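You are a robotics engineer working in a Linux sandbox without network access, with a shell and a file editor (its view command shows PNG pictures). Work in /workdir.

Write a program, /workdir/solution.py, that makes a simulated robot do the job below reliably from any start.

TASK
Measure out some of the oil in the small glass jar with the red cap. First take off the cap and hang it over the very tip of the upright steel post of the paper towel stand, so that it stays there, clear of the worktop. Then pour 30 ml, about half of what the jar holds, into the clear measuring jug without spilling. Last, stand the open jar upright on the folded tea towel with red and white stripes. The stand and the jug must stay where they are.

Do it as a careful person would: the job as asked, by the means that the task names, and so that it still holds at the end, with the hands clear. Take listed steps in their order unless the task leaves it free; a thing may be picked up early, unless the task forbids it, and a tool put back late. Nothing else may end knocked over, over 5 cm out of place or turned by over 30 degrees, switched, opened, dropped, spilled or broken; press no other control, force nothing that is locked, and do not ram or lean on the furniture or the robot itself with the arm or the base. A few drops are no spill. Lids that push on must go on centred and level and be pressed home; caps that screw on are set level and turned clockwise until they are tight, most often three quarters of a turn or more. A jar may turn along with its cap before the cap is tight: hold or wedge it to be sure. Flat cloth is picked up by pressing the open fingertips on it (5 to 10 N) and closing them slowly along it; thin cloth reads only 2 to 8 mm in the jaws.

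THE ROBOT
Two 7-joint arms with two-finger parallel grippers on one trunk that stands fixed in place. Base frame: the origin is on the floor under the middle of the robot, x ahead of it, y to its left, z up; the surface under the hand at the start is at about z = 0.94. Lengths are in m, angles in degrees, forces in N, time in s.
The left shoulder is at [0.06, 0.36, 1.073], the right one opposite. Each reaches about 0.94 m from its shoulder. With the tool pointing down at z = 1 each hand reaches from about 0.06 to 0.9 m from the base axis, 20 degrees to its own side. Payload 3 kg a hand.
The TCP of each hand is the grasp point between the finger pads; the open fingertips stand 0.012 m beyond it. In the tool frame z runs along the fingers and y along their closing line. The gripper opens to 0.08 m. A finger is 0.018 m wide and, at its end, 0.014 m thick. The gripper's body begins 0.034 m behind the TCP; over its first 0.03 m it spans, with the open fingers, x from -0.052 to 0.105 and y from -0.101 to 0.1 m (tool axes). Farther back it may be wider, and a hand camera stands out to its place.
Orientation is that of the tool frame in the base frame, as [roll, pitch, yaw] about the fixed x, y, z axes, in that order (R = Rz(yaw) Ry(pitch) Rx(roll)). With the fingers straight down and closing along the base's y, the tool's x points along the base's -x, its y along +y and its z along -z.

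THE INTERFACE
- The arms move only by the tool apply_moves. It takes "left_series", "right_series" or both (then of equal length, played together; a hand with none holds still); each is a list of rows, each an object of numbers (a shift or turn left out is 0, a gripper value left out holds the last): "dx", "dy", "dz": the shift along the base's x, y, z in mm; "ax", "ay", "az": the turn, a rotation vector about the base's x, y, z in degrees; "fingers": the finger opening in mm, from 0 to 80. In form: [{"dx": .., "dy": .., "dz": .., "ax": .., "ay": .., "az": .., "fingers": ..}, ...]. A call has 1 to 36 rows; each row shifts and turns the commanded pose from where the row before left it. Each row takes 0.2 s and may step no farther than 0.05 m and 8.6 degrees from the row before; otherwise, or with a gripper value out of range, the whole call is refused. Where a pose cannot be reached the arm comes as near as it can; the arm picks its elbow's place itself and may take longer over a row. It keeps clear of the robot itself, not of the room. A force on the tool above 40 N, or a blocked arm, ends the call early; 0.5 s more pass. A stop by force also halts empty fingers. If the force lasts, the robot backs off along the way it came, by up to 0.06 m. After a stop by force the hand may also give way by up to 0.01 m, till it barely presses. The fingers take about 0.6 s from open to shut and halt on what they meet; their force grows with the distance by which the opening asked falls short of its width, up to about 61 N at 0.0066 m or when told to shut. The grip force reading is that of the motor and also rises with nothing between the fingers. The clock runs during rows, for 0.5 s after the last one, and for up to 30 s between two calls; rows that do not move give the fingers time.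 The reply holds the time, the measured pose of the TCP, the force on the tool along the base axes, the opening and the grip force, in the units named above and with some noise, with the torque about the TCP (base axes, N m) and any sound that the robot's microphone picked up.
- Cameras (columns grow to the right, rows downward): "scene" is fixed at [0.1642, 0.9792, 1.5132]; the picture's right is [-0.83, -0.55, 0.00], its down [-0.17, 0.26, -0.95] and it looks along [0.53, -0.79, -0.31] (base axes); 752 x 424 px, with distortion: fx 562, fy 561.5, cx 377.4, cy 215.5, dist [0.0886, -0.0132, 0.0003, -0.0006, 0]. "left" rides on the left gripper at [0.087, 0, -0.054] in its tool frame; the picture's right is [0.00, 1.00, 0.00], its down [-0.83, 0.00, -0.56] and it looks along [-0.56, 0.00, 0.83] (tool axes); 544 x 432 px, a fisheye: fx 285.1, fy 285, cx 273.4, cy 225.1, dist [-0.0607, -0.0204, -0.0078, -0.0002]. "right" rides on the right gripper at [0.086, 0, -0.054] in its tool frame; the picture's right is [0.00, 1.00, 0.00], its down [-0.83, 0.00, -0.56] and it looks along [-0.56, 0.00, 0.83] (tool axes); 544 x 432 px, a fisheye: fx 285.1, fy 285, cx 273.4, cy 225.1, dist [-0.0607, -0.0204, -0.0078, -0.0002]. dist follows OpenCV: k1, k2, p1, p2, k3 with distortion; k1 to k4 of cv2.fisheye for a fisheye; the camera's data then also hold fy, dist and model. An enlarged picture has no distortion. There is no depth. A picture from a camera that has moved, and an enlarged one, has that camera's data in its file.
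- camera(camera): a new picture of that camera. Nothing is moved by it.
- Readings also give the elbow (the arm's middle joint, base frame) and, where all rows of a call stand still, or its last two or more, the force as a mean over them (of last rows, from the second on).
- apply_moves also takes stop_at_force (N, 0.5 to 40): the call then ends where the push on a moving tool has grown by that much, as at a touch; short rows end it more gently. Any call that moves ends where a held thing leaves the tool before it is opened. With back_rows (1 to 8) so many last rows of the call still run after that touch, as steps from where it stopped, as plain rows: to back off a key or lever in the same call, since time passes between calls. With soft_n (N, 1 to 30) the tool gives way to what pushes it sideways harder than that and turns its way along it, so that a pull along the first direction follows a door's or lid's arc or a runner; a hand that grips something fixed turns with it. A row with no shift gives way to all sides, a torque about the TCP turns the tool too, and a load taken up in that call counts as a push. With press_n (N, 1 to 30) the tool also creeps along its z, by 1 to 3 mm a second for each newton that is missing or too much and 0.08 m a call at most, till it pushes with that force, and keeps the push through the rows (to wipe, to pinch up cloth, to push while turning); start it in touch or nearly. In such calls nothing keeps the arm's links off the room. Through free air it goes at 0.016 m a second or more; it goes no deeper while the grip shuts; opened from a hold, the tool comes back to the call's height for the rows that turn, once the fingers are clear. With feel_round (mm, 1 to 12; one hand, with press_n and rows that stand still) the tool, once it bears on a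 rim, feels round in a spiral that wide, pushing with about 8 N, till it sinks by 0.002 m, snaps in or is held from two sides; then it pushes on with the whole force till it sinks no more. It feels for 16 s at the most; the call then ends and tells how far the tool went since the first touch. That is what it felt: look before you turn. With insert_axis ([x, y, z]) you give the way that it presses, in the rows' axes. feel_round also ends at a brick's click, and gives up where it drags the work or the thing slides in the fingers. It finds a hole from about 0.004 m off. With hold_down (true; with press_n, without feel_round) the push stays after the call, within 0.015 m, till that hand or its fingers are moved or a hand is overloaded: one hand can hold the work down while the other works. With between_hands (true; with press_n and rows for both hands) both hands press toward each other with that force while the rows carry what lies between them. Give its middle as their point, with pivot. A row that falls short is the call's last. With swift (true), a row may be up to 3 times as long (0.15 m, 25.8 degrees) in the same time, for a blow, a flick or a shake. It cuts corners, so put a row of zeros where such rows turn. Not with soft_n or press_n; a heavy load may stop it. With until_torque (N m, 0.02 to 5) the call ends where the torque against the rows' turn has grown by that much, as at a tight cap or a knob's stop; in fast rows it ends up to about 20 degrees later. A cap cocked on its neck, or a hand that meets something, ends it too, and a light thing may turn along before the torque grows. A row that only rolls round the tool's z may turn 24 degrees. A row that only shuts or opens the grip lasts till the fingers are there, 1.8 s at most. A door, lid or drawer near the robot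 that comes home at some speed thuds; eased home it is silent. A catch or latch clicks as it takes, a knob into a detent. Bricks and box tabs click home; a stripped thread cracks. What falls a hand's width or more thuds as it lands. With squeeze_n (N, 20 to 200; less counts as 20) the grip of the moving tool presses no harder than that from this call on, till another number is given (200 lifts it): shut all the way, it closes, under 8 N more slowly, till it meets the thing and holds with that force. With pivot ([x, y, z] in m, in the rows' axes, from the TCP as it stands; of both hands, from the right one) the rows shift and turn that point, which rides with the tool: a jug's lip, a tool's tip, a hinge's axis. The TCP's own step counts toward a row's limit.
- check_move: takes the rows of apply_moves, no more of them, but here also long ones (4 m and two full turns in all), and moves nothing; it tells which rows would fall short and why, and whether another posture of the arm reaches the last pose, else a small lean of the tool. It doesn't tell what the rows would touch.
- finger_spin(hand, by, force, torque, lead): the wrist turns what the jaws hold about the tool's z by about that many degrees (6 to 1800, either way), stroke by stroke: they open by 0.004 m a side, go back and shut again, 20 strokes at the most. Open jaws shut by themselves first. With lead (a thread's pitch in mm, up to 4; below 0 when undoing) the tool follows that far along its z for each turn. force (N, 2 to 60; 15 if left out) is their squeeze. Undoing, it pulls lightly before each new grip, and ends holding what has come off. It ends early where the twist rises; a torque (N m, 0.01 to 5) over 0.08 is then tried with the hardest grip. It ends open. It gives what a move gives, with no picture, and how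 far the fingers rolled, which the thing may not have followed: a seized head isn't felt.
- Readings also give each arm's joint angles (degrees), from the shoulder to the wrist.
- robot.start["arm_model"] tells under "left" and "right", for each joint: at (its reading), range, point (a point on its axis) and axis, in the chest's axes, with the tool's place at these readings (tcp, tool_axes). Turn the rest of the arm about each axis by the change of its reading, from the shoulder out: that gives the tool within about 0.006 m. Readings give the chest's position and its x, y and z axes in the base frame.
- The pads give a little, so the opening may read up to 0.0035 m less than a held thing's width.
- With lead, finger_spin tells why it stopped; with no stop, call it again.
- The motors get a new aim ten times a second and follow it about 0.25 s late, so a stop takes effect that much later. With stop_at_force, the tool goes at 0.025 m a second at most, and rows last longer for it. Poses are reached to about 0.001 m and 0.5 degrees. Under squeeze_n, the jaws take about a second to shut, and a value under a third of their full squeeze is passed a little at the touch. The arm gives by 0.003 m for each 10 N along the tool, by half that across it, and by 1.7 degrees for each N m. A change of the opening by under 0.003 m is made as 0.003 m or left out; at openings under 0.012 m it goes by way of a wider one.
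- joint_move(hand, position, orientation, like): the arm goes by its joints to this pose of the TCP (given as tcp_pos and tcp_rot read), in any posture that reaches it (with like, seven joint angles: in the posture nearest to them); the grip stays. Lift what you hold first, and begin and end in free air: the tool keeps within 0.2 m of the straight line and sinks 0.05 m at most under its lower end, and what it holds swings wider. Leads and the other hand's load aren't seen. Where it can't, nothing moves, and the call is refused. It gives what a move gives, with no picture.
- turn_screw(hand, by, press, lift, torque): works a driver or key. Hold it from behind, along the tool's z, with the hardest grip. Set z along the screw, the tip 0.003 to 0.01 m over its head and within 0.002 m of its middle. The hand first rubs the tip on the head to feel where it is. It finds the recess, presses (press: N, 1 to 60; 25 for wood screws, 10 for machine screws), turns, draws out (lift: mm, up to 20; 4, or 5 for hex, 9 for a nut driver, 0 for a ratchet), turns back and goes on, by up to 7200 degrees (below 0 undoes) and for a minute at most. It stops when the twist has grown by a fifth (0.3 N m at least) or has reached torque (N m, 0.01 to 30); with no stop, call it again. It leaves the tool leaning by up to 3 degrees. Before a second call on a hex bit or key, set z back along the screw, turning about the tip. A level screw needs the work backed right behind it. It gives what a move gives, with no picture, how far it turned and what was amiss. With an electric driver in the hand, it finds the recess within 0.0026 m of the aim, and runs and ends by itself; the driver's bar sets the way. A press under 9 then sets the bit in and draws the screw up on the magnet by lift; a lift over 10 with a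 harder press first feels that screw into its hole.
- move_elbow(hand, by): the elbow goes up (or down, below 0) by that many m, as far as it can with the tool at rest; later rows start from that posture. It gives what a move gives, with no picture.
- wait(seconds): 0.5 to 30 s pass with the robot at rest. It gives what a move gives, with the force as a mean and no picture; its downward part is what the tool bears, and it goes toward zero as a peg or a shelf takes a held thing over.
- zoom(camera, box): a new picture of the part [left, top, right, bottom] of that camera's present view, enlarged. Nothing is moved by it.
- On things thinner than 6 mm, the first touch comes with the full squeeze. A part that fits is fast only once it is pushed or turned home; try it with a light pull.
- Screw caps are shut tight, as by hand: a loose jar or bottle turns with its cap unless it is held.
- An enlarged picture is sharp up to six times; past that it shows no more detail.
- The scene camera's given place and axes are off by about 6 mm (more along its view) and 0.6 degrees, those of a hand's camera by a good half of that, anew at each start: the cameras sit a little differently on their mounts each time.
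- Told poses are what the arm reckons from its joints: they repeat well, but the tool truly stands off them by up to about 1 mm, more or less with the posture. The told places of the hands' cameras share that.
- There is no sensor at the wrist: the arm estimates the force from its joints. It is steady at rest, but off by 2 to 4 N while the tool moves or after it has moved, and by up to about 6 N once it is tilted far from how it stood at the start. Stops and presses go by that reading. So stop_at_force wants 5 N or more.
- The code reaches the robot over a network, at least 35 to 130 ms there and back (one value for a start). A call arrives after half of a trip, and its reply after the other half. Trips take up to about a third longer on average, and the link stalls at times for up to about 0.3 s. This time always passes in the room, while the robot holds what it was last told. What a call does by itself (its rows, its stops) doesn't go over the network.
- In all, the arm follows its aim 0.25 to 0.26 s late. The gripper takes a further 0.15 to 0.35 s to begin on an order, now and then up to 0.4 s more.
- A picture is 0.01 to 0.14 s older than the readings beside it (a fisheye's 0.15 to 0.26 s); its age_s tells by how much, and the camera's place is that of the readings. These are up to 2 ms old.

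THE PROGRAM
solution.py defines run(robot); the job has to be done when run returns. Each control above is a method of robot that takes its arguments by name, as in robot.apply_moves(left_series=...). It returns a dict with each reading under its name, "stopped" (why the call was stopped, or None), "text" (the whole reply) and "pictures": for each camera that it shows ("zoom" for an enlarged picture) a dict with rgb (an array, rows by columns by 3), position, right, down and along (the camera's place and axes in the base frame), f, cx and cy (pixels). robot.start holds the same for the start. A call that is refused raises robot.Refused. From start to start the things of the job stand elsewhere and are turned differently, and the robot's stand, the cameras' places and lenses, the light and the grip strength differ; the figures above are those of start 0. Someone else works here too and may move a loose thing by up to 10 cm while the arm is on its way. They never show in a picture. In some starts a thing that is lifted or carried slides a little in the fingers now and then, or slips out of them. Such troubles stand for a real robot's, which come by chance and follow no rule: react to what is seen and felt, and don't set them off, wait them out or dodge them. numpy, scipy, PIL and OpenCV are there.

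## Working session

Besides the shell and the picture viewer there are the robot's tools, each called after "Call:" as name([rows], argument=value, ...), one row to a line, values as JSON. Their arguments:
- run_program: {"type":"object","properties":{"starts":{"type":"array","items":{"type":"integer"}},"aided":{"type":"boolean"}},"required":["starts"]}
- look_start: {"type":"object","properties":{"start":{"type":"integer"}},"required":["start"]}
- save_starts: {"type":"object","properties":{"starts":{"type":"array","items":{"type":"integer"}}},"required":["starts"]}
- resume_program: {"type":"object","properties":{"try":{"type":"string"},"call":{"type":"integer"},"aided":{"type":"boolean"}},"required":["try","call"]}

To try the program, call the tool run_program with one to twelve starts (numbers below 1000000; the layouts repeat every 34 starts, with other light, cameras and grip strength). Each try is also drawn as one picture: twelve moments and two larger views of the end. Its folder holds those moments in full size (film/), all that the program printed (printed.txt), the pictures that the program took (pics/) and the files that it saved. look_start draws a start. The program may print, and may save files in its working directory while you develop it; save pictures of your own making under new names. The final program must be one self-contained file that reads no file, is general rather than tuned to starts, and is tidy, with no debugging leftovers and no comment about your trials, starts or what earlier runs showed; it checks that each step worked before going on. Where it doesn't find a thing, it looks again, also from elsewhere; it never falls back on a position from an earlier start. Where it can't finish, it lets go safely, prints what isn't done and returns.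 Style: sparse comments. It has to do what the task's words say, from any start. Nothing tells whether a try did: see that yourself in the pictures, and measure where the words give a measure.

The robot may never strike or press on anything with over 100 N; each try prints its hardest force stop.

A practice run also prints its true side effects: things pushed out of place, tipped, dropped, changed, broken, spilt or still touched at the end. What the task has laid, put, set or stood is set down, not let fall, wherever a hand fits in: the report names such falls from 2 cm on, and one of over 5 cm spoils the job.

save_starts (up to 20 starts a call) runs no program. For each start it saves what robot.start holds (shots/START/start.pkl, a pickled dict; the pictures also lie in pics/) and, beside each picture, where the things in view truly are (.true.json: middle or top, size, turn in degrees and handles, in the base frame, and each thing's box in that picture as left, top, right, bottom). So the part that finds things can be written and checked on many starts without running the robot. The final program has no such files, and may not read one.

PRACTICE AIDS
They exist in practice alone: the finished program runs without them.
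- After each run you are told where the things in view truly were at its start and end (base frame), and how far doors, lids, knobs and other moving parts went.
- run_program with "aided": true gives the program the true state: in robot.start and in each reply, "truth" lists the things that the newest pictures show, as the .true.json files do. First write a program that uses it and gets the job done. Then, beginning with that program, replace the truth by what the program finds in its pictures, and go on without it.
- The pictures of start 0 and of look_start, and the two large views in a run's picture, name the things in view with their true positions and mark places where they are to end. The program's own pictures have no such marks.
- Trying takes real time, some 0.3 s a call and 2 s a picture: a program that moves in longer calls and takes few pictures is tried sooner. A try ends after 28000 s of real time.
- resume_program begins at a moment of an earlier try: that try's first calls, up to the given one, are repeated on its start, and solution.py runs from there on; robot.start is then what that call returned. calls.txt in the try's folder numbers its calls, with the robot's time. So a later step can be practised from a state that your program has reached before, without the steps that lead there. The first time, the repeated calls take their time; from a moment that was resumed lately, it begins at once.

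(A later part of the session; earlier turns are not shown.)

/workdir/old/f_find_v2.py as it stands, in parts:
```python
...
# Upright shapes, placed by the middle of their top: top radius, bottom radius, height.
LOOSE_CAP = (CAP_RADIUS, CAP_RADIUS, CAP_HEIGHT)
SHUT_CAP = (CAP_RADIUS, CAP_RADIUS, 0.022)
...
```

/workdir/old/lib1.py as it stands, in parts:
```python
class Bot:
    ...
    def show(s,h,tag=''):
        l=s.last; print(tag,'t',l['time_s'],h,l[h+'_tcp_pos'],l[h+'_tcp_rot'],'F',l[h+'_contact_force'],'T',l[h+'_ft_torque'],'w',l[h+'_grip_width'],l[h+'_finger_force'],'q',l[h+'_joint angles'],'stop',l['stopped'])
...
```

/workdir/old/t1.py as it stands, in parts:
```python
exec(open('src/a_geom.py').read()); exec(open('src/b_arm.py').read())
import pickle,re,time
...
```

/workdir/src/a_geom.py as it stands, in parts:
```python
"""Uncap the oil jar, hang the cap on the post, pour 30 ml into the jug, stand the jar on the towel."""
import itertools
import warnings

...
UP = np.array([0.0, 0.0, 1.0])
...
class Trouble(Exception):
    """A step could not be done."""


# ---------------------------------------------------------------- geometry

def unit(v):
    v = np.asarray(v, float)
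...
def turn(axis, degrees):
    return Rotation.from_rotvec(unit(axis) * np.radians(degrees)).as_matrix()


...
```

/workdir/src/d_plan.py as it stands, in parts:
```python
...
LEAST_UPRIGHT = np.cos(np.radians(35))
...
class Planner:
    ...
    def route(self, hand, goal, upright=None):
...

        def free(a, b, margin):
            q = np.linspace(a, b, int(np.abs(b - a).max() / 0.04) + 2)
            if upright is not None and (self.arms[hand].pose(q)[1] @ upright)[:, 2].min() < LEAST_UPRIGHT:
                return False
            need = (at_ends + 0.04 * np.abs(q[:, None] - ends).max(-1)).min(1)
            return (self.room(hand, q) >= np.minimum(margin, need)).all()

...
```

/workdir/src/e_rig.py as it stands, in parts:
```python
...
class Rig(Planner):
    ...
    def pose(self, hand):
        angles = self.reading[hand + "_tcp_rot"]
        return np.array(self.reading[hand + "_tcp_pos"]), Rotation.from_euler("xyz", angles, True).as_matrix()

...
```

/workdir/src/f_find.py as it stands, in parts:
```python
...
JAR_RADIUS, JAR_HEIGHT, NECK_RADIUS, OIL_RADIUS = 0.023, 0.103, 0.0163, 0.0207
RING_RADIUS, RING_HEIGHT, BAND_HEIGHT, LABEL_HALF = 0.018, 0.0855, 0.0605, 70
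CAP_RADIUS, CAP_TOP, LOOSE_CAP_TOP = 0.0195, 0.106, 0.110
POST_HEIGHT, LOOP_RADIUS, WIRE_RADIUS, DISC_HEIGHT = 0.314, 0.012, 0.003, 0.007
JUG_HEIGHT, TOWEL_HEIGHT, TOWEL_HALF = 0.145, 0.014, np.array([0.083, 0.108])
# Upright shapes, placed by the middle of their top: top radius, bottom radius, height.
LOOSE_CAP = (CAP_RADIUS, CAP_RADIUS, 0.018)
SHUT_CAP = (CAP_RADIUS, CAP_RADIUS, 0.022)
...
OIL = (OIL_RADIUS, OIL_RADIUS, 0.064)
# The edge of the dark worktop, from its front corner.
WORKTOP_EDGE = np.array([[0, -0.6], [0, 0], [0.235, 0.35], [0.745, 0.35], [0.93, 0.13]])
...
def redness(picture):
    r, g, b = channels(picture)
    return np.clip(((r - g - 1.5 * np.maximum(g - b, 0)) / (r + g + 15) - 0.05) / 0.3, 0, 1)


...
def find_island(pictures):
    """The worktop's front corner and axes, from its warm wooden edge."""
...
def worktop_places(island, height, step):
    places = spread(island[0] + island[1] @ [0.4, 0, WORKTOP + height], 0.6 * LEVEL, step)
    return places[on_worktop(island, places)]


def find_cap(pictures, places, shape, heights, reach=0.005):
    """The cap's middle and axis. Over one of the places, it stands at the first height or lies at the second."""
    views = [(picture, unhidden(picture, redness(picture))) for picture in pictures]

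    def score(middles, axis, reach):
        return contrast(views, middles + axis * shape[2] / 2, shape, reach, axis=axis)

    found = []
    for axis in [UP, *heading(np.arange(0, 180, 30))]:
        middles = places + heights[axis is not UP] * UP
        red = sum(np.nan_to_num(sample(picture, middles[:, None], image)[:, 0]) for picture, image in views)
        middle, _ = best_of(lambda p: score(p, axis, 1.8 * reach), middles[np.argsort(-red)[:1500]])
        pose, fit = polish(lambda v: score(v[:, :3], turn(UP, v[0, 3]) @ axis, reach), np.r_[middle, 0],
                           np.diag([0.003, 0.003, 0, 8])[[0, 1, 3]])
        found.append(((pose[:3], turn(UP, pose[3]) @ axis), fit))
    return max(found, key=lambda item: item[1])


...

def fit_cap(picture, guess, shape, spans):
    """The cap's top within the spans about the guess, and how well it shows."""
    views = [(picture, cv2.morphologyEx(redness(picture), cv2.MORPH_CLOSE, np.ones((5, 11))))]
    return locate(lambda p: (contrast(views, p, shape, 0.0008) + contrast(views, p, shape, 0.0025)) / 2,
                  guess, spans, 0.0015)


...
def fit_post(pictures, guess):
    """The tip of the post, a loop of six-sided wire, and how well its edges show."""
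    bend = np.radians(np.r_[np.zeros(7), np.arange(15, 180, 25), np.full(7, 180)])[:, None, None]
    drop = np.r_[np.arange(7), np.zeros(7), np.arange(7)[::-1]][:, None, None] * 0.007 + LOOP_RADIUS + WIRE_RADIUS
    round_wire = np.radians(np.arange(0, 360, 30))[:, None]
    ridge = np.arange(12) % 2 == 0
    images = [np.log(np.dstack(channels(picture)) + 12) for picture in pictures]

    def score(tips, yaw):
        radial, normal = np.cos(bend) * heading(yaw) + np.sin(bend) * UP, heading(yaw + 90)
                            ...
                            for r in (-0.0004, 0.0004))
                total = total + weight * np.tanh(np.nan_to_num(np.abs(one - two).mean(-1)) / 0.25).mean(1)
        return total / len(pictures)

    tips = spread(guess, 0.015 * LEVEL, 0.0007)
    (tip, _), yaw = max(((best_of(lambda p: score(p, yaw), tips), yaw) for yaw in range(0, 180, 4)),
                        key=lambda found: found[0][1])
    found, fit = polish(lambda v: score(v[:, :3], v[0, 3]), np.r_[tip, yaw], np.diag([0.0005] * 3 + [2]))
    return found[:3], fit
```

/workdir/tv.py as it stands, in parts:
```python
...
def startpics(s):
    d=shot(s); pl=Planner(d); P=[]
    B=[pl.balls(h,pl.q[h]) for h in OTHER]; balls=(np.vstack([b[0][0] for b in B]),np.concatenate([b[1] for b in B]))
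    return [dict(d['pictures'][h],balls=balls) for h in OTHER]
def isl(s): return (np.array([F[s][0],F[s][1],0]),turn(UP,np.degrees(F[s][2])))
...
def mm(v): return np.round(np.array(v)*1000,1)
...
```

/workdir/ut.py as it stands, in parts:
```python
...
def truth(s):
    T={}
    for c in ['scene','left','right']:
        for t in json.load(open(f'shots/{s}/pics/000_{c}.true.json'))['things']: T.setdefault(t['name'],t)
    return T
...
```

```bash
cd /workdir && cp -r src old/src_012b && python3 - <<'P'
import re
def sub(f,a,b,n=1):
    s=open(f).read(); assert s.count(a)>=1,(f,a); open(f,'w').write(s.replace(a,b) if n==0 else s.replace(a,b,n))
sub('src/a_geom.py','import itertools\n','import collections\nimport contextlib\nimport itertools\n')
sub('src/a_geom.py','''    """A step could not be done."""
''','''    """A step could not be done."""


class Missing(Trouble):
    """A thing is gone, so that another try is of no use."""
''')
# planner: the upright limit yields to the two ends
sub('src/d_plan.py','''        def free(a, b, margin):
            q = np.linspace(a, b, int(np.abs(b - a).max() / 0.04) + 2)
            if upright is not None and (self.arms[hand].pose(q)[1] @ upright)[:, 2].min() < LEAST_UPRIGHT:
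                return False
''','''        def rise(q):
            return (self.arms[hand].pose(q)[1] @ upright)[:, 2].min()

        def free(a, b, margin):
            q = np.linspace(a, b, int(np.abs(b - a).max() / 0.04) + 2)
            if upright is not None and rise(q) < min(LEAST_UPRIGHT, rise(ends) - 0.02):
                return False
''')
f='src/f_find.py'
sub(f,'''CAP_RADIUS, CAP_TOP, LOOSE_CAP_TOP = 0.0195, 0.106, 0.110
''','''CAP_RADIUS, CAP_HEIGHT, CAP_TOP, LOOSE_CAP_TOP = 0.0195, 0.018, 0.106, 0.110
''')
sub(f,'LOOSE_CAP = (CAP_RADIUS, CAP_RADIUS, 0.018)','LOOSE_CAP = (CAP_RADIUS, CAP_RADIUS, CAP_HEIGHT)')
sub(f,'''# The edge of the dark worktop''','''# The cap on the jar and by itself: its shape, and the height of its middle when standing and when lying.
CAP_ON = {"jar": (SHUT_CAP, CAP_TOP - 0.011, JAR_RADIUS), "cap": (LOOSE_CAP, CAP_HEIGHT / 2, CAP_RADIUS)}
# The edge of the dark worktop''')
sub(f,'''def find_cap(pictures, places, shape, heights, reach=0.005):
    """The cap's middle and axis. Over one of the places, it stands at the first height or lies at the second."""
    views =''','''def find_cap(pictures, places, name, reach=0.005):
    """The middle and axis of the cap, on the jar or by itself, standing or lying at one of the places."""
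    shape, *heights = CAP_ON[name]
    views =''')
sub(f,'''def fit_cap(picture, guess, shape, spans):
    """The cap's top within the spans about the guess, and how well it shows."""
    views = [(picture, cv2.morphologyEx(redness(picture), cv2.MORPH_CLOSE, np.ones((5, 11))))]
''','''def fit_cap(pictures, guess, shape, spans):
    """The cap's top within the spans about the guess, and how well it shows."""
    views = [(picture, cv2.morphologyEx(redness(picture), cv2.MORPH_CLOSE, np.ones((5, 11)))) for picture in pictures]
''')
sub(f,'''    """The tip of the post, a loop of six-sided wire, and how well its edges show."""''','''    """The tip of the post, a loop of six-sided wire, the azimuth of its plane, and how well its edges show."""''')
sub(f,'''    return found[:3], fit
''' if open(f).read().endswith('\n') else '''    return found[:3], fit''','''    return found[:3], found[3], fit
''')
P
tail -3 src/f_find.py
cat > t5.py <<'P'
exec(open('tv.py').read())
import os
for s in sorted(map(int,os.listdir('shots'))):
    T=truth(s); P=startpics(s); I=isl(s%34) if s<34 else find_island(P)[0]
    places=worktop_places(I,0,0.004); tw=T['folded tea towel']
    places=places[(np.abs((places-tw['centre'])@turn(UP,tw['yaw']))[:,:2]>TOWEL_HALF).any(1)]
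    t0=time.time(); (m,a),fit=find_cap(P,places,'jar')
    print(s,mm(m-np.array(T['lid']['centre']))[:2],a.round(1),'%.2f'%fit,'%.1fs'%(time.time()-t0),flush=True)
P
OMP_NUM_THREADS=1 timeout 560 python3 t5.py
```

```text
                        key=lambda found: found[0][1])
    found, fit = polish(lambda v: score(v[:, :3], v[0, 3]), np.r_[tip, yaw], np.diag([0.0005] * 3 + [2]))
    return found[:3], found[3], fit
0 [ 0.1 -3.3] [0. 0. 1.] 0.97 1.2s
1 [-0.3 -1.3] [0. 0. 1.] 1.00 1.1s
2 [-0.9 -4.6] [0. 0. 1.] 0.84 1.1s
3 [ 1.4 -6.6] [0. 0. 1.] 0.90 1.0s
4 [-1.6  0.3] [0. 0. 1.] 0.83 1.3s
5 [-2.9 -0.3] [0. 0. 1.] 0.93 1.2s
6 [-0.6 -4.6] [0. 0. 1.] 0.99 1.0s
7 [ 0.1 -4. ] [0. 0. 1.] 0.96 1.2s
8 [ 3.9 -2.4] [0. 0. 1.] 1.00 1.1s
9 [-1.9 -1.9] [0. 0. 1.] 0.70 1.0s
10 [-2.  -0.2] [0. 0. 1.] 0.99 1.2s
11 [-0.6 -3.1] [0. 0. 1.] 0.96 1.2s
12 [-3.6 -1.1] [0. 0. 1.] 0.95 1.1s
13 [ 0.8 -4.5] [0. 0. 1.] 0.96 1.2s
14 [ 1.8 -4.6] [0. 0. 1.] 0.97 1.1s
15 [-0.4 -2.1] [0. 0. 1.] 1.00 1.4s
16 [ 0.1 -5.9] [0. 0. 1.] 0.90 1.2s
17 [4.9 0.7] [0. 0. 1.] 0.93 1.2s
18 [ 0.1 -1.7] [0. 0. 1.] 0.99 1.1s
19 [-0.6  0.4] [0. 0. 1.] 0.86 1.3s
20 [-1.5 -1.9] [0. 0. 1.] 0.89 1.0s
21 [-0.3  1.2] [0. 0. 1.] 0.99 1.1s
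22 [-0.9  1. ] [0. 0. 1.] 0.86 1.2s
23 [ 2.8 -2.7] [0. 0. 1.] 0.87 1.1s
24 [-1.  -2.5] [0. 0. 1.] 0.87 1.2s
25 [-0.1 -0.6] [0. 0. 1.] 0.99 1.2s
26 [-2.7  3.5] [0. 0. 1.] 0.77 1.1s
27 [ 1.1 -0.6] [0. 0. 1.] 0.77 1.2s
28 [-1.7  1.3] [0. 0. 1.] 0.96 1.2s
29 [ 0.2 -0.9] [0. 0. 1.] 0.88 1.2s
30 [-2.5 -1.2] [0. 0. 1.] 0.83 1.2s
31 [-0.1 -0.1] [0. 0. 1.] 0.98 1.2s
32 [-2.7 -3.1] [0. 0. 1.] 0.97 1.1s
33 [-2.  -1.3] [0. 0. 1.] 0.91 1.1s
34 [-2.1  0.2] [0. 0. 1.] 0.94 1.1s
35 [ 0.6 -1.1] [0. 0. 1.] 1.00 1.2s
36 [-2. -4.] [0. 0. 1.] 0.87 1.1s
37 [ 0.9 -2.1] [0. 0. 1.] 0.99 1.2s
38 [ 1.2 -7.1] [0. 0. 1.] 0.94 1.2s
39 [-2.4 -0.5] [0. 0. 1.] 0.66 1.1s
40 [ 1.4 -2. ] [0. 0. 1.] 0.94 1.2s
41 [-3.2  2.1] [0. 0. 1.] 0.87 1.0s
42 [-4.3  0. ] [0. 0. 1.] 1.00 1.1s
43 [-4.4  0.3] [0. 0. 1.] 0.98 1.2s
44 [ 0.7 -2.3] [0. 0. 1.] 0.99 1.0s
45 [-0.7  2.4] [0. 0. 1.] 0.98 1.1s
46 [ 0.8 -0.7] [0. 0. 1.] 0.70 1.1s
47 [ 0.7 -2. ] [0. 0. 1.] 0.99 1.2s
52 [ 0.9 -2.4] [0. 0. 1.] 0.98 1.2s
53 [-4.   0.2] [0. 0. 1.] 0.89 1.2s
58 [ 1.1 -1.8] [0. 0. 1.] 1.00 1.1s
63 [ 2.7 -5.9] [0. 0. 1.] 0.95 1.0s
66 [ 2.3 -1.5] [0. 0. 1.] 0.70 1.2s
```

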